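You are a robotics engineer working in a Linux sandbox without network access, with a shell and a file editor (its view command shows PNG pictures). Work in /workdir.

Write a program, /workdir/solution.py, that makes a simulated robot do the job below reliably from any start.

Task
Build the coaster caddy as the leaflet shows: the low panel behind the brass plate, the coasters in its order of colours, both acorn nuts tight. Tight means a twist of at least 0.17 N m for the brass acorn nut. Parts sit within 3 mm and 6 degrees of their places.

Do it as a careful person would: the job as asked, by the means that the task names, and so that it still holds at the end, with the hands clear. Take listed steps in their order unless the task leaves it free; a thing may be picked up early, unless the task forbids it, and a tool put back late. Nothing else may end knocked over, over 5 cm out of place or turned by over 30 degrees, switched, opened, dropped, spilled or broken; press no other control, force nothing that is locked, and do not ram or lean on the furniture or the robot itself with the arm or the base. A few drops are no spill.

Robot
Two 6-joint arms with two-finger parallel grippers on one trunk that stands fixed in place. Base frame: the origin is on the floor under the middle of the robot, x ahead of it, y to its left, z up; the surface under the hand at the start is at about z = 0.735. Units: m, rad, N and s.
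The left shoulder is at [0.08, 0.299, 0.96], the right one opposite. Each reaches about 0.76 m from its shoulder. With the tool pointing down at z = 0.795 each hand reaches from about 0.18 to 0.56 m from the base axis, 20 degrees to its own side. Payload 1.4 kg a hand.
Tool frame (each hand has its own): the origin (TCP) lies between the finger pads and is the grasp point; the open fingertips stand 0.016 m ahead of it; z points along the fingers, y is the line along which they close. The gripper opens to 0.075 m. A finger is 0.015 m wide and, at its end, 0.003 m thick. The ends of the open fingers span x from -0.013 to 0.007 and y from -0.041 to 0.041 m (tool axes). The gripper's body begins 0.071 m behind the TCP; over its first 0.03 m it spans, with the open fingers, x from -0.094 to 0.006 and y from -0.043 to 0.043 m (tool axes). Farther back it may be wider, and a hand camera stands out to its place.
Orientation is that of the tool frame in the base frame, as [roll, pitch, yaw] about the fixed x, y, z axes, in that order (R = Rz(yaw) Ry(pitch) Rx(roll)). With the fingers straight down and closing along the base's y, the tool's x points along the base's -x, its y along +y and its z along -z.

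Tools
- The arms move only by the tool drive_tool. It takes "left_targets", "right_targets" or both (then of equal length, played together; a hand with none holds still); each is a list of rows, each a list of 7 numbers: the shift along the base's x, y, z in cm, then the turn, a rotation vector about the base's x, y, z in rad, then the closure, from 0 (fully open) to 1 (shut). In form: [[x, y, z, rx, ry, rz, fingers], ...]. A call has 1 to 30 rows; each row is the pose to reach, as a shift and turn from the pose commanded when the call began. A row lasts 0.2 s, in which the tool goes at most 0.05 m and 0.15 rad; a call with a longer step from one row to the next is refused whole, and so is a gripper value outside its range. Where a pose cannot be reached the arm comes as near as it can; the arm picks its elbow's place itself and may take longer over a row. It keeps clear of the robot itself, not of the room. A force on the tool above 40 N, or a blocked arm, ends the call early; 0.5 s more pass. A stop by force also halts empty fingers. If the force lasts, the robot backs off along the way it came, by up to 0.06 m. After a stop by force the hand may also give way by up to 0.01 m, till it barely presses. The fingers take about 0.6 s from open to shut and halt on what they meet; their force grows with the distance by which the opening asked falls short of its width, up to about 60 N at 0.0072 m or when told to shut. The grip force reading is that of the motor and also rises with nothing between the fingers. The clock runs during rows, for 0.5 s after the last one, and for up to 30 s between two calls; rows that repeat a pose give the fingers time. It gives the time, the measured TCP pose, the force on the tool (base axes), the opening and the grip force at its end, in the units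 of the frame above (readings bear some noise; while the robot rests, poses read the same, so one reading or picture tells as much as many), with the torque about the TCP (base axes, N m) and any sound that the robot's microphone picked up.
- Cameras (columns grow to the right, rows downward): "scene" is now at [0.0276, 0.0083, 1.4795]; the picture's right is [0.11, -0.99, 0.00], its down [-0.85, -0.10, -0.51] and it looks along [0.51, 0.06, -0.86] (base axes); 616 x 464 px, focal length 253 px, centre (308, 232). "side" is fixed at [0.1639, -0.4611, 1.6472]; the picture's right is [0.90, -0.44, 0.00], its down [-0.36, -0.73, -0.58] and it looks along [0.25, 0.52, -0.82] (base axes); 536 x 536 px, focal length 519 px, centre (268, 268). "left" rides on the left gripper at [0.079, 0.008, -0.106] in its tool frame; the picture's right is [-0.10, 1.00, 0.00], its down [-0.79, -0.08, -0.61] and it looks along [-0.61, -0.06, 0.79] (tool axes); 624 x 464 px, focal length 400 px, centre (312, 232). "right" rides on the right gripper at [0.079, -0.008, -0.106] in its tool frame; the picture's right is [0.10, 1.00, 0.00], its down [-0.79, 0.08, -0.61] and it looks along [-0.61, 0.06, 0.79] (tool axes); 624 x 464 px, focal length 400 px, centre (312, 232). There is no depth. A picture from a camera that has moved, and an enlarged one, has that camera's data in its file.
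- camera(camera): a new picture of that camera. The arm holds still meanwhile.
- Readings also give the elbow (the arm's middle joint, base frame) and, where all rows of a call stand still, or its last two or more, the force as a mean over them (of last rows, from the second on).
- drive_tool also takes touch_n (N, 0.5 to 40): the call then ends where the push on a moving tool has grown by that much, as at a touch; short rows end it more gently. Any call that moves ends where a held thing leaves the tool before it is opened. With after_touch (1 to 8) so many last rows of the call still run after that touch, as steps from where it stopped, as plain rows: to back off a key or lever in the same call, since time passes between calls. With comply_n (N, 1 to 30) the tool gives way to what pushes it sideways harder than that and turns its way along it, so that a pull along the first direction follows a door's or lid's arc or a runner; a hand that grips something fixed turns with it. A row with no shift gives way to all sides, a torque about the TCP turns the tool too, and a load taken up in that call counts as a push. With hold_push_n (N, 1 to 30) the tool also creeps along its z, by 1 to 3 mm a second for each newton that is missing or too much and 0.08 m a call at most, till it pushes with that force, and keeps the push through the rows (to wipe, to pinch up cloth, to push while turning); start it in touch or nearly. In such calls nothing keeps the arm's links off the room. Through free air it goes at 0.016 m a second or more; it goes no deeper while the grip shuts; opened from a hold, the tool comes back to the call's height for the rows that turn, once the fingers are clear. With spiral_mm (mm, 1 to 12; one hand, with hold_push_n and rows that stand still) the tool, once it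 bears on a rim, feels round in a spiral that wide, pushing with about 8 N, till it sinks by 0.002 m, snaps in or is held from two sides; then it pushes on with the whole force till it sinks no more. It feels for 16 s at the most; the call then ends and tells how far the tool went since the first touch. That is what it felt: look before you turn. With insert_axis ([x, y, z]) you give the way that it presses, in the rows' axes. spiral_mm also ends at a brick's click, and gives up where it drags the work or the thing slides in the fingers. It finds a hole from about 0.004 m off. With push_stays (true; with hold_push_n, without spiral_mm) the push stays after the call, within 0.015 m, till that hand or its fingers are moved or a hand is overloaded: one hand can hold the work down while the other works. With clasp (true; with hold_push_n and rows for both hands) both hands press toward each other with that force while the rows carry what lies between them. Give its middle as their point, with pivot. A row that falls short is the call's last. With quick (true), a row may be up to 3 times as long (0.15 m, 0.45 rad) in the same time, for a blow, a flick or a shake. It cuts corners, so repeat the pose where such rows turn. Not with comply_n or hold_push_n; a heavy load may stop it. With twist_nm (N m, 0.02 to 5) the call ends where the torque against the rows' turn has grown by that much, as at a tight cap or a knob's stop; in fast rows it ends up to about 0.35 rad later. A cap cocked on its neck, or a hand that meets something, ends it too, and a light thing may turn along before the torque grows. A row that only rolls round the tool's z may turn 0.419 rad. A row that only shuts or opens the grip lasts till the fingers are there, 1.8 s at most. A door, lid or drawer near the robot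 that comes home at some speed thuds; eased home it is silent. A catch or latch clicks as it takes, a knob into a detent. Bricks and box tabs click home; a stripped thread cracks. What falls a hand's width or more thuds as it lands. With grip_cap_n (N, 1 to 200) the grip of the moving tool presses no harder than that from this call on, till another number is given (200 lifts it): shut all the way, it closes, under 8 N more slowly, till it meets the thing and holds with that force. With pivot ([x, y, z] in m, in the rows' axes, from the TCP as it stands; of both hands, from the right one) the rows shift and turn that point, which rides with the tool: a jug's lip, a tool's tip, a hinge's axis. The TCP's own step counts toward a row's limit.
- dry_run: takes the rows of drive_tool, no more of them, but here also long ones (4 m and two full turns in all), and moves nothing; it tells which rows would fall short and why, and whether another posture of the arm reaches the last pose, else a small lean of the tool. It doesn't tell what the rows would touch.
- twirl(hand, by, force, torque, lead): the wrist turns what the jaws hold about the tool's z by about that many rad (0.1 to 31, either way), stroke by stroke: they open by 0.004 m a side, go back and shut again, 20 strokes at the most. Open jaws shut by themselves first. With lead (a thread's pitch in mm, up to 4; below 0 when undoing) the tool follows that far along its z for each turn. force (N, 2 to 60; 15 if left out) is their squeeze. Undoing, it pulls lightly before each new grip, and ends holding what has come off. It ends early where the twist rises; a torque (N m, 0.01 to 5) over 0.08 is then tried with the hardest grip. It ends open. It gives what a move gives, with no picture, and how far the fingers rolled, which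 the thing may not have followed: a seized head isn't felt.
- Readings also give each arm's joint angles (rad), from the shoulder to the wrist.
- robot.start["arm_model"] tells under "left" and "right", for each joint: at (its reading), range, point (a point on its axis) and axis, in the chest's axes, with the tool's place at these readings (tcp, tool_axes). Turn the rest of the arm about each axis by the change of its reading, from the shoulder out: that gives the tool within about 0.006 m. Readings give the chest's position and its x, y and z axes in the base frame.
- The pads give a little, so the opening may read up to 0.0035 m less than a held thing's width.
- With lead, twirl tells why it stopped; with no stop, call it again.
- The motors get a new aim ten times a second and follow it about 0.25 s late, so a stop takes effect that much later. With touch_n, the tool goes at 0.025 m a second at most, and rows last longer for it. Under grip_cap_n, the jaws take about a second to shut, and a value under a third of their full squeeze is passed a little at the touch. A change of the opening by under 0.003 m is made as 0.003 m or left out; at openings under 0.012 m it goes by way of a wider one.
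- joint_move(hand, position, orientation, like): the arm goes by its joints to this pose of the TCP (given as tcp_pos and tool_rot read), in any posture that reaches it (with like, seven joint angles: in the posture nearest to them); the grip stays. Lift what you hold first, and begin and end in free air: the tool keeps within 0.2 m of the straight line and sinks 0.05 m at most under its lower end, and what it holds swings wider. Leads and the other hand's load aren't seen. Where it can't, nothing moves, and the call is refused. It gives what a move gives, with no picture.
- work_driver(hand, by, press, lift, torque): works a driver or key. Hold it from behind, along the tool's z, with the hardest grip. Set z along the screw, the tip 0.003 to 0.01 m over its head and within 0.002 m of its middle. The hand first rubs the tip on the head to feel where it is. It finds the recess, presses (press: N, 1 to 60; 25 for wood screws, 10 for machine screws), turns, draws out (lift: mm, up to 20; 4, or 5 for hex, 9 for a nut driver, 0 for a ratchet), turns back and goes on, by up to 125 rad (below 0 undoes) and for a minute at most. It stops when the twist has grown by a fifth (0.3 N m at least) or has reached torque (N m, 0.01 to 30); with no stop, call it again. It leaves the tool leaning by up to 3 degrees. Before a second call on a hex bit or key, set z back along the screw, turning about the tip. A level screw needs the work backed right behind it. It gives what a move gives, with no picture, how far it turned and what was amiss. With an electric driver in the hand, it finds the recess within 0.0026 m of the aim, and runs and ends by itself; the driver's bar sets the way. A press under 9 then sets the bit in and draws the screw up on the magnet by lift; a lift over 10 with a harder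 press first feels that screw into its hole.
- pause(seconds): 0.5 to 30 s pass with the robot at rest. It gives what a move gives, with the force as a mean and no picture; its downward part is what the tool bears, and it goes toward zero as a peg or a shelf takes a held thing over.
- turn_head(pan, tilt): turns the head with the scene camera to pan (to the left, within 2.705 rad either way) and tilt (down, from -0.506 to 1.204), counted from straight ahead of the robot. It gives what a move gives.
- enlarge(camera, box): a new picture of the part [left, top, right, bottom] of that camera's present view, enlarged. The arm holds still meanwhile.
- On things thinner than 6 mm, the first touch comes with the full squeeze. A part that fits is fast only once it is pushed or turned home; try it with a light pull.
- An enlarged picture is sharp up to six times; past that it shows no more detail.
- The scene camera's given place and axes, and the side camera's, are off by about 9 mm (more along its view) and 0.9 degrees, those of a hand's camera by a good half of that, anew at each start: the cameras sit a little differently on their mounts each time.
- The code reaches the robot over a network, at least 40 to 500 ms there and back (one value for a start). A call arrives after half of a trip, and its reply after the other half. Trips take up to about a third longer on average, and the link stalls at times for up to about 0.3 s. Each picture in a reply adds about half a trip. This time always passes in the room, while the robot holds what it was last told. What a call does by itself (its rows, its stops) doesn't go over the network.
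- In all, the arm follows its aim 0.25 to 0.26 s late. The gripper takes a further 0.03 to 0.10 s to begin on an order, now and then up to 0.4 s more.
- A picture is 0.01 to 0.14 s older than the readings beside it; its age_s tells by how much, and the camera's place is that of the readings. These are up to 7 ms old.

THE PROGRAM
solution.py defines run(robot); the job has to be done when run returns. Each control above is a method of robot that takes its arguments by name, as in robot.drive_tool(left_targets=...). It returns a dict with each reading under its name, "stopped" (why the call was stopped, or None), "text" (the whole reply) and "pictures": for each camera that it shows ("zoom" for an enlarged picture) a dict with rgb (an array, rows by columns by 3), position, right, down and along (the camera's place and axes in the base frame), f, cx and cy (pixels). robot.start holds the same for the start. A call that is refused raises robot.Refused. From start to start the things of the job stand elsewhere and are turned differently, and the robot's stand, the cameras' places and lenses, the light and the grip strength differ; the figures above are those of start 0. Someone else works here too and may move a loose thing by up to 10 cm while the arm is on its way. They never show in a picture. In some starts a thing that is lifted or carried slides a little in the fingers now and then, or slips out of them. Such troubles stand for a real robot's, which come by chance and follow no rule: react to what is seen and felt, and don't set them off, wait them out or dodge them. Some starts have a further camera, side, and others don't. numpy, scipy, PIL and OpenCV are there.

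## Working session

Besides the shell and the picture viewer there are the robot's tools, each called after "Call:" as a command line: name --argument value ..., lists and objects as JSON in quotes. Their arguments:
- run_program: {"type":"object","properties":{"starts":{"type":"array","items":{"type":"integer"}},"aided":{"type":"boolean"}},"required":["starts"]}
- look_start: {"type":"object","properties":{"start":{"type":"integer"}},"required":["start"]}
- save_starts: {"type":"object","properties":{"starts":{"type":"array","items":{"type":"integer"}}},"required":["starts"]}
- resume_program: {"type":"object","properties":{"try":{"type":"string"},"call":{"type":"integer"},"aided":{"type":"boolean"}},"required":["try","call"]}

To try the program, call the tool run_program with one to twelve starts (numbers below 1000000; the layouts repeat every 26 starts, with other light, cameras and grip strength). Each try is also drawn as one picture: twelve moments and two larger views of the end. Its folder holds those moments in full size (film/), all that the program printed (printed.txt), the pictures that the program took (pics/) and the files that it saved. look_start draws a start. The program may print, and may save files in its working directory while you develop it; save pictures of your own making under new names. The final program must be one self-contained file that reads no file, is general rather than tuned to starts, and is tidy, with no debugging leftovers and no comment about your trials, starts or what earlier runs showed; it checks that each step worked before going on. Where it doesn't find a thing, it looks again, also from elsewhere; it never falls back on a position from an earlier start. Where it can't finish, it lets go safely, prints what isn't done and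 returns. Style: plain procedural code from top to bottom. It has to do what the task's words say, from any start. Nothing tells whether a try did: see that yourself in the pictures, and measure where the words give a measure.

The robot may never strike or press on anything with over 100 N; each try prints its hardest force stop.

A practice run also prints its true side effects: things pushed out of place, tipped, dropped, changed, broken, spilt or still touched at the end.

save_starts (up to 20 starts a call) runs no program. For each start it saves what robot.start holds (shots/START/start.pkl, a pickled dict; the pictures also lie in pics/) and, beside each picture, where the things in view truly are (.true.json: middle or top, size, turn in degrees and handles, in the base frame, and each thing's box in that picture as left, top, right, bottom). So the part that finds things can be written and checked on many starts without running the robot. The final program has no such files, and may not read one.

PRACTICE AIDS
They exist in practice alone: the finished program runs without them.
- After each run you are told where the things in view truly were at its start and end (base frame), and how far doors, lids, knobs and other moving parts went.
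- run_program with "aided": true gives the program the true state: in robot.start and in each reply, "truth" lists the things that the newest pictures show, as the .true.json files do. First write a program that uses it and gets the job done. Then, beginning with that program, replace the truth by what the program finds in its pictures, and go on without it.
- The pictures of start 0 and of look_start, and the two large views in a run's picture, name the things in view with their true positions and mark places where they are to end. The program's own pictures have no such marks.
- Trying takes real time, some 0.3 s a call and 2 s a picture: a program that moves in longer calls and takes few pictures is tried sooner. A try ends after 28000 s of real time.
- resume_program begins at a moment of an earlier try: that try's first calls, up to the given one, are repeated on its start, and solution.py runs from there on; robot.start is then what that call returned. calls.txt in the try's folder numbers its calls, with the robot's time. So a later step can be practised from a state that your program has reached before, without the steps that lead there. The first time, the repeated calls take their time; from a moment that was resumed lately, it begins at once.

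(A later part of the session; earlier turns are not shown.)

```bash
cd /workdir; cat src/p5_looking.py
```

```text
# ---------------------------------------------------------------- measuring with all cameras

IN_PLACE = spread((0.6, 0.6, 0.3), (0.4, 0.4, 0.6))
IN_HAND = spread((0.8, 0.15, 0.8), (0.15, 0.8, 0.15))
AFTER_SLIDE = spread((2, 0.15, 2), (0.15, 2, 0.15))
ALONG_PADS = np.array([1, 0, 1, 0, 1, 0])
BASE_DRIFT = spread((0.7, 0.7, 0.01), (0.01, 0.01, 0.4))
HEAD_DRIFT = spread(0.3, 0.03)

# The share of a thing's edges that confirms it where it is expected, that tells it from others, that ends a search.
SEEN, RECOGNISED, CERTAIN = 0.35, 0.5, 0.8


def extent(thing, T=None):
    """The corners of the box around a thing, where it is or at T."""
    return apply(place_of(thing) if T is None else T, corners_of(thing.shape.low, thing.shape.high))


def riders(cell, frame):
    return [t for t in cell.things.values() if rides_with(t, frame)]


def refine(cell, views, loose=()):
    """Fits the hands, the base and the loose frames to the views, and learns from it."""
    arms = [arm for arm in cell.arms if arm.load or any(view.eye is arm.eye for view in views)]
    free = [(cell.things["base"], BASE_DRIFT), (cell.overview.eye, HEAD_DRIFT), *loose]
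    free += [(arm.hand, hand_covariance(arm)) for arm in arms]
    found = fit(views, everything(cell), list(cell.things.values()), free, first_reach=10)
    for arm in arms:
        learn_errors(arm, found.covariance[arm.hand.name])
    return found


def tally(found, things):
    """How many edge pieces of these things were found, and how many should show."""
    return sum(found.count[t.name] * found.share[t.name] for t in things), sum(found.count[t.name] for t in things)


def is_seen(found, things, share=SEEN):
    good, count = tally(found, things)
    return count >= 12 and good > share * count


def peaks(steps, scores, count, gap):
    """The best scores with their steps, each at least gap away from the others."""
    best = []
    while len(best) < count and scores.max() > 0.05:
        best.append((scores.max(), steps[scores.argmax()]))
        scores = scores * (np.linalg.norm((steps - best[-1][1]) * np.repeat([1, 40], 3), axis=1) > gap)
    return best


def snap(cell, views, frame, steps, doubt, found):
    """Where what rides with a frame matches poorly, moves the frame by a step that matches clearly better."""
    things, own, start = everything(cell), riders(cell, frame), frame.pose
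    good, count = tally(found, own)
    if good > 0.88 * count:
        return False
    trials = [((good + 8) / max(count, 1) + 0.04, start)]
    for _, step in peaks(steps, sum(sweep(view, things, own, frame, steps, 1.5) for view in views), 5, 5):
        frame.pose = start @ motion(step)
        good, shown = tally(fit(views, things, own, [(frame, doubt)], rounds=5, first_reach=6), own)
        trials.append((good / max(count, shown, 12), frame.pose))
    frame.pose = max(trials, key=lambda trial: trial[0])[1]
    return frame.pose is not start


def pictures(cell, arms, points):
    """A view from each of these hands, and one of the points from the head."""
    return [hand_view(cell, arm) for arm in arms] + [scene_view(cell, points)]


def information(cell, eye, frames):
    """How much a picture from a hand's camera would tell about the frames."""
    view = Record(f=400.0, eye=eye, centre=np.array([311.5, 231.5]), size=np.array([624, 464]))
    things = everything(cell)
    e = expected_edges(view, things, [t for t in cell.things.values() if t.name != "board"])
    J = edge_slopes(view, e, things, frames) * np.minimum(e.contrast, 0.6)[:, None]
    return J.T @ J / (1 + len(J) / 400)


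def viewpoints(cell, arm, poses, point):
    """Where the other hand best sees how this arm's load stands to the base, clear of its poses."""
    watcher, was = other_arm(cell, arm), [(a.hand, a.hand.pose) for a in cell.arms]
    busy = np.concatenate([arm_spheres(arm, joints, hand_spheres(30, arm.load))
                           for joints in [arm.joints, *[joints_for(arm, T) for T in poses]] if joints is not None])
    arm.hand.pose = poses[0]
    frames = [arm.grip, arm.hand, watcher.hand]
    known = information(cell, arm.eye, frames) + np.linalg.inv(block_diag(IN_HAND, *[spread(0.7, 0.15)] * 2))
    lever = apply(inverse(poses[0]), np.array(point, float))
    slopes = np.r_[np.c_[np.eye(3), np.cross(np.eye(3), lever).T], np.c_[np.zeros((3, 3)), 50 * np.eye(3)]]
    slopes, options = np.c_[slopes, slopes, np.zeros((6, 6))], []
    for yaw, pitch in itertools.product(range(-120, 31, 15), (10, 25, 40)):
        for distance in (220, 270, 330, 400):
            T = looking_at(watcher, point, yaw * watcher.side, pitch, distance)
            joints = joints_for(watcher, T)
            if joints is None or joint_room(joints) < 0.05:
                continue
            spheres = arm_spheres(watcher, joints, hand_spheres(FULL_GAP))
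            if room_between(spheres, busy) > ARM_ROOM + 10 and room_to_things(spheres, obstacles(cell)) > 20:
                watcher.hand.pose = T
                doubt = slopes @ np.linalg.inv(known + information(cell, watcher.eye, frames)) @ slopes.T
                options.append((np.sqrt(np.trace(doubt)) + 0.02 * np.abs(joints - watcher.joints).max(), T))
                break
    for hand, T in was:
        hand.pose = T
    return [T for _, T in sorted(options, key=lambda option: option[0])]


def watch(cell, arm, poses, point):
    """Brings the other hand to where it sees the point. Returns the hands that look on."""
    watcher = other_arm(cell, arm)
    watcher.opening = FULL_GAP
    if any(travel(cell, watcher, T) for T in viewpoints(cell, arm, poses, point)[:4]):
        return [arm, watcher]
    park(cell, watcher)
    return [arm]


# ---------------------------------------------------------------- searching

def is_loose(thing):
    """Tells whether a thing has been dropped, so that it may lean or lie."""
    return thing.dropped and thing.parent is None


def leeway(thing, tipped):
    """The steps by which a free thing may be off its supposed place, and its doubt after the best one."""
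    thin = thing.shape.high - thing.shape.low < (20 if tipped else 10)
    turns = [span(9 * thin[1], 3), span(9 * thin[0], 3), span(0 if is_nut(thing) else 6, 3)]
    if tipped:
        return grid_steps(span(12, 2), span(12, 2), span(12, 4), *turns), spread(2, 2)
    doubt = spread((2, 2, 0.1), (0.2 + thin[1], 0.2 + thin[0], 2))
    return grid_steps(span(12, 2), span(12, 2), [0], *turns), doubt


def is_nut(thing):
    return thing.name.endswith("nut")


def resting(thing, T):
    """The pose T, raised or lowered until the thing touches the mat."""
    return raised(T, -min(apply(T, s.corners)[:, 2].min() for s in thing.shape.solids))


def lying(nut, x, y, yaw, tilt):
    """The pose of a nut that rests on the mat at x, y, tipped backward by tilt and then turned by yaw."""
    return resting(nut, upright(x, y, 0, yaw) @ motion(np.radians([0, 0, 0, 0, -tilt, 0])) @ pose(-NUT_MIDDLE))


def pixels_around(view, points):
    """A grid of pixels over the part of a view in which the points lie."""
    corners = project(view, points).clip(0, view.size - 2)
    return pixel_grid(corners.min(0), corners.max(0) + 1, 2000)


def yellow_match(view, things, points):
    """How much of the picture's yellowness around the points the things account for, from 0 to 1."""
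    pixels = pixels_around(view, points)
    seen, expected = tones_at(view, pixels)[:, 2], tones(cast(view, pixels, things).colour)[:, 2]
    return max(unit(seen - seen.mean()) @ unit(expected - expected.mean()), 0) ** 2


def fit_lie(cell, views, nut):
    """Fits a nut to the views in the lie that matches best, favouring the supposed one and the upright one."""
    things, supposed, (x, y, _) = everything(cell), nut.pose, apply(nut.pose, NUT_MIDDLE)
    lies = [(heading(supposed), 0), (0, 180), *itertools.product(range(0, 360, 24), (90, 120, 150))]
    shifts, around = grid_steps(span(10, 1), span(10, 1)), corners_of((x - 24, y - 24, 0), (x + 24, y + 24, 24))
    swept, trials = [], []
    for T in [supposed, *[lying(nut, x, y, yaw, tilt) for yaw, tilt in lies]]:
        nut.pose, steps = T, shifts @ block_diag(T[:3, :3], np.eye(3))
        scores = sum(sweep(view, things, [nut], nut, steps, 1.5) for view in views)
        swept.append((scores.max(), T @ motion(steps[scores.argmax()])))
    for rank, (_, T) in enumerate(swept[:2] + sorted(swept[2:], key=lambda guess: -guess[0])[:6]):
        nut.pose, stands = T, tilt_of(T) < 10
        found = fit(views, things, [nut], [(nut, leeway(nut, False)[1] if stands else spread(1.5, 8))], first_reach=8)
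        good, count = tally(found, [nut])
        score = good / (count + 10) + sum(yellow_match(view, things, around) for view in views)
        trials.append((score + 0.08 * stands + 0.04 * (rank == 0), nut.pose, found))
    _, best, found = max(trials, key=lambda trial: trial[0])
    nut.pose = min((best @ upright(yaw=turn) for turn in range(0, 360, 3)), key=lambda T: angle_between(T, supposed))
    return found


def look_at(cell, arms, thing):
    """Measures a thing that stands free. Tells whether it is still there."""
    views, was = pictures(cell, arms, extent(thing)), thing.pose
    steps, doubt = leeway(thing, is_loose(thing) and not is_nut(thing))
    found = refine(cell, views, [(thing, doubt)])
    if is_loose(thing) and is_nut(thing):
        return is_seen(fit_lie(cell, views, thing), [thing])
    there, fitted = is_seen(found, [thing], RECOGNISED if is_loose(thing) else SEEN), thing.pose
    if thing.parent is None and snap(cell, views, thing, steps, doubt, found):
        if is_possible(cell, thing) and is_seen(refine(cell, views, [(thing, doubt)]), [thing], RECOGNISED):
            return True
    thing.pose = fitted if there else was
    return there


def outlooks(cell, point):
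    """Views of the mat around a point: from the head, then from each hand in turn."""
    for arm in cell.arms:
        park(cell, arm)
    yield scene_view(cell, corners_of(point - (130, 130, 0), point + (130, 130, 130)))
    for y in (-200, 200):
        yield scene_view(cell, corners_of((-190, y - 200, 0), (190, y + 200, 50)))
    for arm in sorted(cell.arms, key=lambda arm: -arm.side * point[1]):
        for yaw in (-25, 25, -75):
            if travel(cell, arm, looking_at(arm, point + (0, 0, 30), yaw * arm.side, 25, 350)):
                yield hand_view(cell, arm)
        park(cell, arm)


def fit_guess(cell, thing, view, steps, doubt):
    """Fits a thing to a view, starting from where it has been put."""
    own = riders(cell, thing)
    found = fit([view], everything(cell), own, [(thing, doubt)])
    if snap(cell, [view], thing, steps, doubt, found):
        found = fit([view], everything(cell), own, [(thing, doubt)])
    if is_loose(thing) and is_nut(thing) and is_seen(found, own):
        found = fit_lie(cell, [view], thing)
    return found


def shows_colours(cell, thing, view):
    """Tells whether the part of a view that a thing should cover looks more like it than like what is behind it."""
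    things, pixels = everything(cell), pixels_around(view, extent(thing))
    light = np.nanmedian(tone_errors(view, pixel_grid(np.zeros(2), view.size - 1, 1000), things), axis=0)
    front, behind = [tone_errors(view, pixels, some) - light
                     for some in (things, [t for t in things if not rides_with(t, thing)])]
    telling = np.linalg.norm(front - behind, axis=1) > 1
    against = np.linalg.norm(front[telling], axis=1) > np.linalg.norm(behind[telling], axis=1)
    return against.sum() < 0.35 * len(against) + 20


def room_around(cell, thing, points, *but):
    return room_to_things(np.c_[points, np.zeros(len(points))], obstacles(cell, *riders(cell, thing), *but))


def is_possible(cell, thing):
    """Tells whether a thing would stand clear of the others where it has been put."""
    edges = thing.shape.middle
    return (room_around(cell, thing, apply(thing.pose, (edges + edges.mean(0)) / 2)) > -1
            and room_around(cell, thing, apply(raised(thing.pose, 4), edges)) > -2.5)


def stances(thing, tipped):
    """The ways in which a thing may stand, or else lean or lie, as poses over the origin."""
    if not tipped:
        return [upright(z=level) for level in ((BLOCK_HEIGHT, 0) if thing.name == "handle" else (0,))]
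    lengthwise = np.eye(6)[3 + np.argmax((thing.shape.high - thing.shape.low)[:2])]
    tilts = [*range(12, 61, 12), *((75, 90) if thing.name.endswith("panel") else ())]
    return [resting(thing, motion(np.radians(s * tilt) * lengthwise)) for tilt in tilts for s in (-1, 1)]


def likely_places(cell, thing, view, tipped):
    """The poses on the mat at which a thing would best match the view."""
    own, yaw, places = riders(cell, thing), heading(place_of(thing)), []
    mat = new_thing("mat", shape([], plain=[box((-900, 900), (-900, 900), (-9, 0), MAT)]))
    seen = cast(view, pixel_grid(np.zeros(2), view.size, 400), [mat]).point[:, :2].clip((-175, -370), (175, 370))
    centre, reach = (seen.max(0) + seen.min(0)) / 2, np.ptp(seen, axis=0) / 2
    middle = cast(view, view.size[None] * (0.5, 0.35), [mat]).point[0, :2].clip((-175, -370), (175, 370))
    grid = grid_steps(span(reach[0], 3), span(reach[1], 3), yaw=span(0 if is_nut(thing) else 42, 6))
    grid[:, :2] += centre - middle
    for stance in stances(thing, tipped):
        put(thing, upright(*middle, 0, yaw) @ stance, None)
        steps = grid @ block_diag(*[thing.pose[:3, :3]] * 2)
        places += [(score, thing.pose @ motion(step))
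                   for score, step in peaks(steps, sweep(view, [*own, mat], own, thing, steps, 2), 8, 20)]
    return [T for _, T in sorted(places, key=lambda place: -place[0])[:16]]


def guesses(cell, thing, view):
    """Where a thing may be, each with whether it is tipped: where it was, standing, and after a drop also fallen."""
    was, parent = place_of(thing), thing.parent
    if parent is None:
        yield was, thing.dropped and tilt_of(was) > 8 and not is_nut(thing)
    for tipped in (False, True) if thing.dropped and not is_nut(thing) else (False,):
        put(thing, was, parent)
        yield from ((T, tipped) for T in likely_places(cell, thing, view, tipped))


def look_for(cell, thing, view, seat=None):
    """Tells whether a view shows a thing: on or over its seat, where it was, or anywhere on the mat."""
    own, was, parent, trials = riders(cell, thing), place_of(thing), thing.parent, []
    if seat is not None:
        thing.parent, thing.pose, way = cell.things["base"], seat, handling(thing.name)
        found = fit_guess(cell, thing, view, grid_steps(z=np.arange(0, way.mouth, 2)), 2 * way.play)
        if is_seen(found, own, SEEN if parent else RECOGNISED) and shows_colours(cell, thing, view):
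            return True
    put(thing, was, parent)
    for T, tipped in guesses(cell, thing, view):
        put(thing, T, None)
        found = fit_guess(cell, thing, view, *leeway(thing, tipped))
        if is_seen(found, own, RECOGNISED) and is_possible(cell, thing) and shows_colours(cell, thing, view):
            if is_seen(found, own, CERTAIN):
                return True
            trials.append((tally(found, own)[0], thing.pose))
    if trials:
        put(thing, max(trials, key=lambda trial: trial[0])[1], None)
    else:
        put(thing, was, parent)
    return bool(trials)


def check_base(cell, found):
    """Tells whether a fit agrees with the base's place. Where it doesn't, looks for the base."""
    base = cell.things["base"]
    good, count = tally(found, riders(cell, base))
    if count < 100 or good > SEEN * count:
        return True
    look_for(cell, base, scene_view(cell, extent(base) * (2, 2, 1)))
    return False


def find(cell, thing, seat=None):
    """Looks for a thing from one place after another."""
    for view in outlooks(cell, place_of(thing)[:3, 3] * (1, 1, 0)):
        check_base(cell, refine(cell, [view]))
        if look_for(cell, thing, view, seat):
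            return
    raise Unfinished(f"the {thing.name} is nowhere to be seen on the board")


def name_coasters(cell):
    """Tells the coasters in the rack apart: the two reddest are burgundy, the two greenest green."""
    coasters = [cell.things.pop(f"coaster {k}") for k in range(6)]
    view = scene_view(cell, np.concatenate([extent(coaster) for coaster in coasters]))
    pixels = pixel_grid(np.zeros(2), view.size - 1, 30000)
    owner = cast(view, pixels, coasters + everything(cell)).owner
    redness = tones_at(view, pixels)[:, 1]
    if min((owner == k).sum() for k in range(6)) < 20:
        raise Unfinished("the coasters' colours cannot be seen")
    ranks = np.argsort([np.median(redness[owner == k]) for k in range(6)]).reshape(3, 2)
    for pair, colour, code in zip(ranks, ("green", "black", "burgundy"), (GREEN, BLACK, WINE)):
        for which, k in zip(("first", "second"), sorted(pair)):
            name = f"{which} {colour} coaster"
            cell.things[name] = new_thing(name, coaster_shape(code), coasters[k].pose)


def find_nuts(cell):
    for name in ("right nut", "left nut"):
        cell.things[name] = new_thing(name, nut_shape(), upright(z=-100))
        find(cell, cell.things[name])
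```

```bash
cd /workdir; cat src/p6_planning.py; cat src/p8_job.py
```

```text
# ---------------------------------------------------------------- how parts are held

ON_ITS_BACK = motion(np.radians([0, 0, 0, 0, -90, 0]))


def slab_grips(across, spots, pitches):
    """Ways to hold a part by its faces: (hand in the part's frame, cost) for spots (along, up, cost)."""
    return [(tool_pose((along * (across == "y"), along * (across == "x"), up), yaw + 90 * (across == "x"), pitch),
             cost + (pitch / 50) ** 2 * 0.3)
            for along, up, cost in spots for yaw in (0, 180) for pitch in pitches]


def nut_grip(yaw, pitch):
    """The hand in a nut's frame when the fingertips hold its knurled wall."""
    return tool_pose(NUT_MIDDLE, yaw, pitch) @ pose((0, 0, -11.5))


def way_of(width, grips, mouth, entry, play, drops=(0,), turns=(0, 180), bite=4, twist=0, on_rod=False,
           squeeze=200, back=0, short=0, sink=0):
    """How a kind of part is handled.

    width: between the fingers; mouth: how high over its seat it meets the opening that takes it;
    entry: from where it comes to that; play: how far it may lie off its seat; drops: how high over
    its seat it may be let go; turns: which ways round it may sit; bite: how deep it is surely in;
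    twist: by how much it is turned before it is let go; on_rod: whether it slides down over a rod;
    squeeze: the grip's force while it slides in; back: how far the hand holds back meanwhile, as
    friction bends the wrist ahead and would wedge the part; short: how far short of its seat it is
    let go, as the opening fingers nudge it ahead; sink: how far the fingertips go on, to the mat,
    before they shut.
    """
    return Record(width=width, grips=grips, mouth=mouth, entry=entry, play=play, drops=drops, turns=turns,
                  bite=bite, twist=twist, on_rod=on_rod, squeeze=squeeze, back=back, short=short, sink=sink)


def handling(name):
    if name.endswith("end"):
        spots = [(0, 86, 0), (0, 105, 0.5), (-22, 78, 0.6), (22, 78, 0.6), (-42, 52, 2), (42, 52, 2)]
        return way_of(16, slab_grips("y", spots, range(0, 56, 5)), ROD_TOP - FLOOR, (0, 0, 32),
                      spread((0.6, 0.6, 2), (0.2, 0.2, 1)), turns=[0], on_rod=True, squeeze=10, back=2.5)
    if name.endswith("panel"):
        tall = name.startswith("tall")
        spots = [(y, up, (y / 40) ** 2 + (up > 50) / 2)
                 for y in range(-45, 46, 15) for up in ((44, 58) if tall else (33,))]
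        return way_of(6, slab_grips("x", spots, range(-55, 56, 5)), SHOULDER, (-28, 0, 95) if tall else (-10, 0, 25),
                      spread((0.3, 0.7, 2), (0.5, 0.2, 0.2)), drops=range(0, 25, 6))
    if name.endswith("coaster"):
        spots = [(x, 81, (x / 35) ** 2) for x in range(-30, 31, 10)]
        return way_of(6, slab_grips("y", spots, range(0, 56, 5)), RIB_TOP - FLOOR, (0, 0, 92),
                      spread((1, 0.4, 2), (2, 0.5, 0.4)), short=0.7)
    if name.endswith("nut"):
        grips = [(nut_grip(yaw, pitch), pitch / 100) for yaw in range(0, 360, 20) for pitch in (25, 35, 45)]
        return way_of(24.5, grips, ROD_TOP - NUT_SEAT - THREAD_LENGTH, (0, 0, 25), spread((0.3, 0.3, 1), 0.1),
                      turns=range(0, 360, 20), bite=3, twist=-30)
    spots = [(y, up, (y / 35) ** 2 + (up - 14) / 8) for y in range(-45, 46, 15) for up in (14, 18)]
    return way_of(26, slab_grips("x", spots, range(-55, 56, 5)), ROD_TOP - FLOOR - END_HEIGHT, (0, 0, 15),
                  spread((1, 1, 2), (0.7, 0.7, 0.5)), on_rod=True)


def edge_handling(panel):
    """A panel that lies on its back is taken by its long edges, and a level hand lets it fall into its grooves."""
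    height, way = panel.shape.high[2], handling("low panel")
    face = pose((0, 0, height / 2)) @ inverse(ON_ITS_BACK)
    grips = [(face @ tool_pose((0, 0, abs(pitch) / 15 - 0.3), yaw, pitch) @ pose((0, 0, -15)), (pitch / 30) ** 2)
             for yaw in (90, -90) for pitch in range(-20, 31, 5)]
    return way_of(height, grips, way.mouth, way.entry, way.play, drops=(30, 36, 42), sink=3)


def opening_for(way):
    return way.width + 9


def hover_height(thing, grip):
    """How far over its grip the hand is clear of a thing."""
    return thing.shape.high[2] - grip[2, 3] + 30


def above(T, height):
    """The hand's pose T, drawn upward by height along the faces of its fingers."""
    return pose(height * unit((0, 0, 1) - T[2, 1] * T[:3, 1])) @ T


def grip_room(arm, joints, of_hand, things):
    """The room around a hand that grips. The fingertips may come close to the mat."""
    spheres = arm_spheres(arm, joints, of_hand)
    if (spheres[:, 2] - spheres[:, 3]).min() < 1.5:
        return 0
    spheres[:, 2] = np.maximum(spheres[:, 2], 9)
    return room_to_things(spheres, things, 8)


def plan_move(cell, thing, start, goals, way, failed, bound=np.inf):
    """The best way for one hand to take a thing from start to one of the goals, or None."""
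    things, plans, best = obstacles(cell, thing), [], None
    of_hand = hand_spheres(opening_for(way))
    for arm, (grip, cost) in itertools.product(cell.arms, way.grips):
        taking = joints_for(arm, start @ grip)
        over = None if taking is None else joints_for(arm, above(start @ grip, hover_height(thing, grip) + 10))
        cost += sum(plan.arm is arm and apart(plan.grip, grip) < 8 for plan in failed)
        for goal in goals if over is not None else ():
            mouth = raised(goal, way.mouth + 5)
            stations = pose(way.entry) @ mouth, mouth, mouth @ upright(yaw=way.twist)
            stops = reachable(arm, (T @ grip for T in stations))
            if len(stops) == 3:
                reach = min(joint_room(j) for j in (taking, over, *stops))
                plans.append(Record(arm=arm, grip=grip, start=start, goal=goal, way=way, taking=taking,
                                    cost=cost + 0.08 / reach + 0.1 * np.abs(over - stops[0]).max()))
    for plan in sorted(plans, key=lambda p: p.cost):
        if plan.cost > bound:
            break
        arm, base_cost = plan.arm, plan.cost
        room = min(grip_room(arm, plan.taking, of_hand, things),
                   room_to_things(arm_spheres(arm, plan.taking, BODY_SPHERES), [new_thing("", thing.shape, start)], 8))
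        for drop in way.drops if room > 2 else ():
            giving = joints_for(arm, raised(plan.goal @ plan.grip, drop))
            least = 0 if giving is None else min(room, grip_room(arm, giving, of_hand, things))
            if least > 2 and base_cost + 8 / least - 1 + drop / 12 < bound:
                plan.cost, plan.drop = base_cost + 8 / least - 1 + drop / 12, drop
                best, bound = plan, plan.cost
    return best


def clear_spots(cell, thing, spots):
    """Those of the poses on the mat at which a thing would stand clear of all else."""
    return [spot for spot in spots if room_around(cell, thing, apply(raised(spot, 15), thing.shape.middle)) > 12]


def plan_righting(cell, nut, failed):
    """The move that stands a fallen nut up, or else lays it on its side, or at least where it is easier to turn."""
    way, tilt, up = handling(nut.name), tilt_of(nut.pose), nut.pose[:3, 2]
    yaws, all_round = [np.degrees(np.arctan2(-up[1], -up[0]))], range(0, 360, 45)
    if tilt > 170:
        tilt, yaws = 180, all_round
    starts = [lying(nut, *apply(nut.pose, NUT_MIDDLE)[:2], yaw, tilt) for yaw in yaws]
    grips = [(nut_grip(yaw, pitch + sign * tilt), 0)
             for yaw, sign in ((0, -1), (180, 1)) for pitch in range(-40, 51, 10)]
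    turning = way_of(way.width, grips, 0, (0, 0, 50), way.play)
    for left in [max(tilt - turn, 0) for turn in (90, 70, 50) if tilt - turn < 100] + [tilt]:
        spots = [lying(nut, x, y, yaw, left) for x, y in ((-115, -40), (-115, 60), (-30, -305), (115, -200))
                 for yaw in (all_round if left < 42 else (0, 45, 90, -45) if x < -100 else (0,))]
        for start in starts:
            plan = plan_move(cell, nut, start, clear_spots(cell, nut, spots), turning, failed)
            if plan:
                return plan
    return None


def plan_stages(cell, thing, start, seat, way, spots, failed):
    """The best move from start: to the seat, or else to one of the spots from which that can be reached."""
    goals = [seat @ upright(yaw=turn) for turn in way.turns]
    direct = plan_move(cell, thing, start, goals, way, failed)
    best, bound = direct, 12 if direct is None else direct.cost - 1 - 15 / way.width
    staging = way_of(way.width, way.grips, 0, (0, 0, 40), way.play, sink=way.sink)
    for spot in clear_spots(cell, thing, spots) if bound > 0 else ():
        second = plan_move(cell, thing, spot, goals, way, [], bound)
        first = second and plan_move(cell, thing, start, [spot], staging, failed, bound - second.cost)
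        if first:
            first.cost += second.cost
            best, bound = first, first.cost
    return best


def plan_raising(cell, panel, failed):
    """The next move of a flat panel towards the front grooves, where it can be taken by its faces again.

    Its faces are alike and so are its long edges, so either may be counted as the upper one.
    """
    way, seat = edge_handling(panel), place_of(cell.things["base"]) @ assembly()["low panel"]
    start = panel.pose @ upright(yaw=180 * (panel.pose[2, 0] < 0))
    starts = [start, start @ motion([0, 0, way.width, np.pi, 0, 0])]
    spots = [resting(panel, upright(-125, y, 0, yaw) @ ON_ITS_BACK @ pose((0, 0, -way.width / 2)))
             for y in (20, -40, 80) for yaw in (0, 180)]
    plans = [plan_stages(cell, panel, T, seat, way, spots, failed) for T in starts]
    return min(filter(None, plans), key=lambda plan: plan.cost, default=None)


def plan_part(cell, thing, seat, failed):
    """The next move of a part on its way to its seat, or None."""
    start = place_of(thing)
    if is_nut(thing) and tilt_of(start) > 30:
        return plan_righting(cell, thing, failed)
    if thing.name.endswith("panel") and abs(start[2, 0]) > 0.85:
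        return plan_raising(cell, thing, failed)
    spots = [upright(-108, y, 0, yaw) for y in (20, -10, 50) for yaw in (0, 90, -90)]
    return plan_stages(cell, thing, start, seat, handling(thing.name), spots, failed)


def assembly():
    """The parts in the leaflet's order, each with its seat on the base: for a nut, the start of its thread."""
    seats = {"right end": upright(0, -ROD_Y, FLOOR), "left end": upright(0, ROD_Y, FLOOR, 180),
             "tall panel": upright(GROOVE_X, 0, FLOOR), "low panel": upright(-GROOVE_X, 0, FLOOR)}
    for k, colour in enumerate(("black", "green", "burgundy")):
        for which, side in (("first", -1), ("second", 1)):
            seats[f"{which} {colour} coaster"] = upright(0, side * (k + 0.5) * SLOT_PITCH, FLOOR)
    seats["handle"] = upright(0, 0, FLOOR + END_HEIGHT)
    for name, y in (("right nut", -ROD_Y), ("left nut", ROD_Y)):
        seats[name] = upright(0, y, NUT_SEAT + THREAD_LENGTH)
    return seats


# ---------------------------------------------------------------- tightening the nuts

SNUG_TWIST, TIGHT_TWIST = 0.15, 0.32  # N m as read; the second leaves room for the joints' friction over 0.17
LONGEST_STROKE, WRENCH_STROKE = 135, 70
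ON_THREAD = spread((0.2, 0.2, 0.5), 0.1)


def plan_strokes(cell, nut):
    """The hand, its pitch and the range of yaw that turn a nut on its rod farthest at a time."""
    axis, things = pose(place_of(nut)[:3, 3]), obstacles(cell, nut, cell.things["handle"])
    of_hand, plans = hand_spheres(opening_for(handling(nut.name))), []
    for arm, pitch in itertools.product(cell.arms, range(20, 46, 5)):
        def is_free(yaw):
            low, high = [joints_for(arm, raised(axis, h) @ nut_grip(yaw, pitch)) for h in (-THREAD_LENGTH, 15)]
            return (low is not None and high is not None and min(joint_room(low), joint_room(high)) > 0.07
                    and room_to_things(arm_spheres(arm, low, of_hand), things, 10) > 9)

        ranges = [list(yaws) for free, yaws in itertools.groupby(range(-135, 136, 5), is_free) if free]
        plans += [Record(arm=arm, pitch=pitch, middle=np.mean(yaws), stroke=min(np.ptp(yaws), LONGEST_STROKE),
                         worth=min(np.ptp(yaws), LONGEST_STROKE + 20) - pitch) for yaws in ranges]
    return max([plan for plan in plans if plan.stroke >= 45], key=lambda plan: plan.worth, default=None)


def rod_axis(cell, nut, height):
    """An upright frame on a nut's rod, so high over the handle."""
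    return pose(apply(place_of(cell.things["base"]), np.array([0, assembly()[nut.name][1, 3], NUT_SEAT + height])))


def wrench(cell, arm, axis, grip, stroke):
    """Turns a seated nut on in small steps. Returns the twist once it has twice been read as tight, else 0."""
    twists = []
    for angle in np.arange(3, stroke, 3):
        joints = joints_for(arm, axis @ upright(yaw=-angle) @ grip)
        if joints is None or not drive(cell, arm, [as_read(arm, joints)] * 3, touching=True):
            break
        if arm.twist > TIGHT_TWIST:
            twists.append(arm.twist)
        if len(twists) == 2:
            return min(twists)
    return 0


def reach_nut(cell, nut):
    """Brings open fingers around a nut at the start of its thread. Returns the plan for its strokes."""
    for _ in range(3):
        put(nut, rod_axis(cell, nut, THREAD_LENGTH), cell.things["base"])
        plan = plan_strokes(cell, nut)
        if plan and approach(cell, plan.arm, nut, nut_grip(plan.middle, plan.pitch), handling(nut.name)):
            return plan
        find(cell, cell.things["base"])
    raise Unfinished(f"no hand got around the {nut.name} on its rod")


def tighten(cell, nut):
    """Screws a nut down stroke by stroke, watching it sink, and pulls it tight."""
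    way, plan = handling(nut.name), reach_nut(cell, nut)
    arm, height, snug, twist = plan.arm, THREAD_LENGTH, False, 0
    for _ in range(int(2 * 360 * THREAD_LENGTH / THREAD_PITCH / plan.stroke)):
        stroke, axis = min(plan.stroke, WRENCH_STROKE) if snug else plan.stroke, rod_axis(cell, nut, height)
        yaw = heading(arm.hand.pose)
        swing(cell, arm, axis, nut_grip(yaw, plan.pitch), plan.middle + stroke / 2 - yaw)
        set_opening(cell, arm, 0, grip_cap_n=200)
        yaw, grip, stopped = heading(arm.hand.pose), inverse(axis) @ arm.hand.pose, False
        if holds(arm, way) and snug:
            twist = wrench(cell, arm, axis, grip, stroke)
        elif holds(arm, way):
            stopped = not swing(cell, arm, axis, grip, -stroke, 1, touching=True, twist_nm=SNUG_TWIST)
        height -= (yaw - heading(arm.hand.pose)) / 360 * THREAD_PITCH
        set_opening(cell, arm, opening_for(way))
        put(nut, rod_axis(cell, nut, max(height, 0)), cell.things["base"])
        refine(cell, [hand_view(cell, arm)], [(nut, ON_THREAD)])
        height = np.clip(nut.pose[2, 3] - NUT_SEAT, 0, THREAD_LENGTH + 1)
        snug = stopped and height < 1.5
        if twist:
            break
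    rise(cell, arm, 50)
    if not twist or height > 1.5:
        raise Unfinished(f"the {nut.name} did not get tight")
    print(f"The {nut.name} is down on the handle and took a twist of {twist:.2f} N m.")


# ---------------------------------------------------------------- the job

def misplaced(cell):
    """Looks over all but the tall panel, which is hidden by now. Returns the parts not seen in their places."""
    seats = {name: raised(seat, -THREAD_LENGTH * name.endswith("nut")) for name, seat in assembly().items()}
    doubtful = [cell.things[name] for name in seats if name != "tall panel"]
    for view in outlooks(cell, place_of(cell.things["base"])[:3, 3]):
        found = refine(cell, [view], [(thing, IN_PLACE) for thing in doubtful])
        doubtful = [thing for thing in doubtful
                    if not (is_seen(found, [thing]) and off_seat(cell, thing, seats[thing.name]) < 3)]
        if not doubtful:
            break
    return [thing.name for thing in doubtful]


def withdraw(cell):
    """Puts down what a hand still holds, if need be on what lies under it, and takes both hands away."""
    for arm in cell.arms:
        try:
            if arm.load and not put_aside(cell, arm):
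                straight(cell, arm, raised(arm.hand.pose, -extent(arm.load)[:, 2].min()), touch_n=6)
                let_go(cell, arm, None)
        except (Slipped, cell.robot.Refused):
            arm.load = None
    for arm in cell.arms:
        park(cell, arm)


def prepare(cell):
    """Finds the board and the parts, and learns the arms' errors."""
    for arm in cell.arms:
        park(cell, arm)
    find_board(cell)
    name_coasters(cell)
    for arm in cell.arms:
        calibrate(cell, arm)
        park(cell, arm)
    find_nuts(cell)


def run(robot):
    cell, seats = new_cell(robot), assembly()
    undone = list(seats)
    try:
        prepare(cell)
        for name, seat in seats.items():
            fit_part(cell, cell.things[name], seat)
            if name.endswith("nut"):
                tighten(cell, cell.things[name])
            undone.remove(name)
        undone = misplaced(cell)
    except (Unfinished, robot.Refused) as trouble:
        print(f"Stopped: {trouble}.")
    withdraw(cell)
    print("Not done: " + ", ".join(undone) if undone else "The caddy is built and both nuts are tight.")
```

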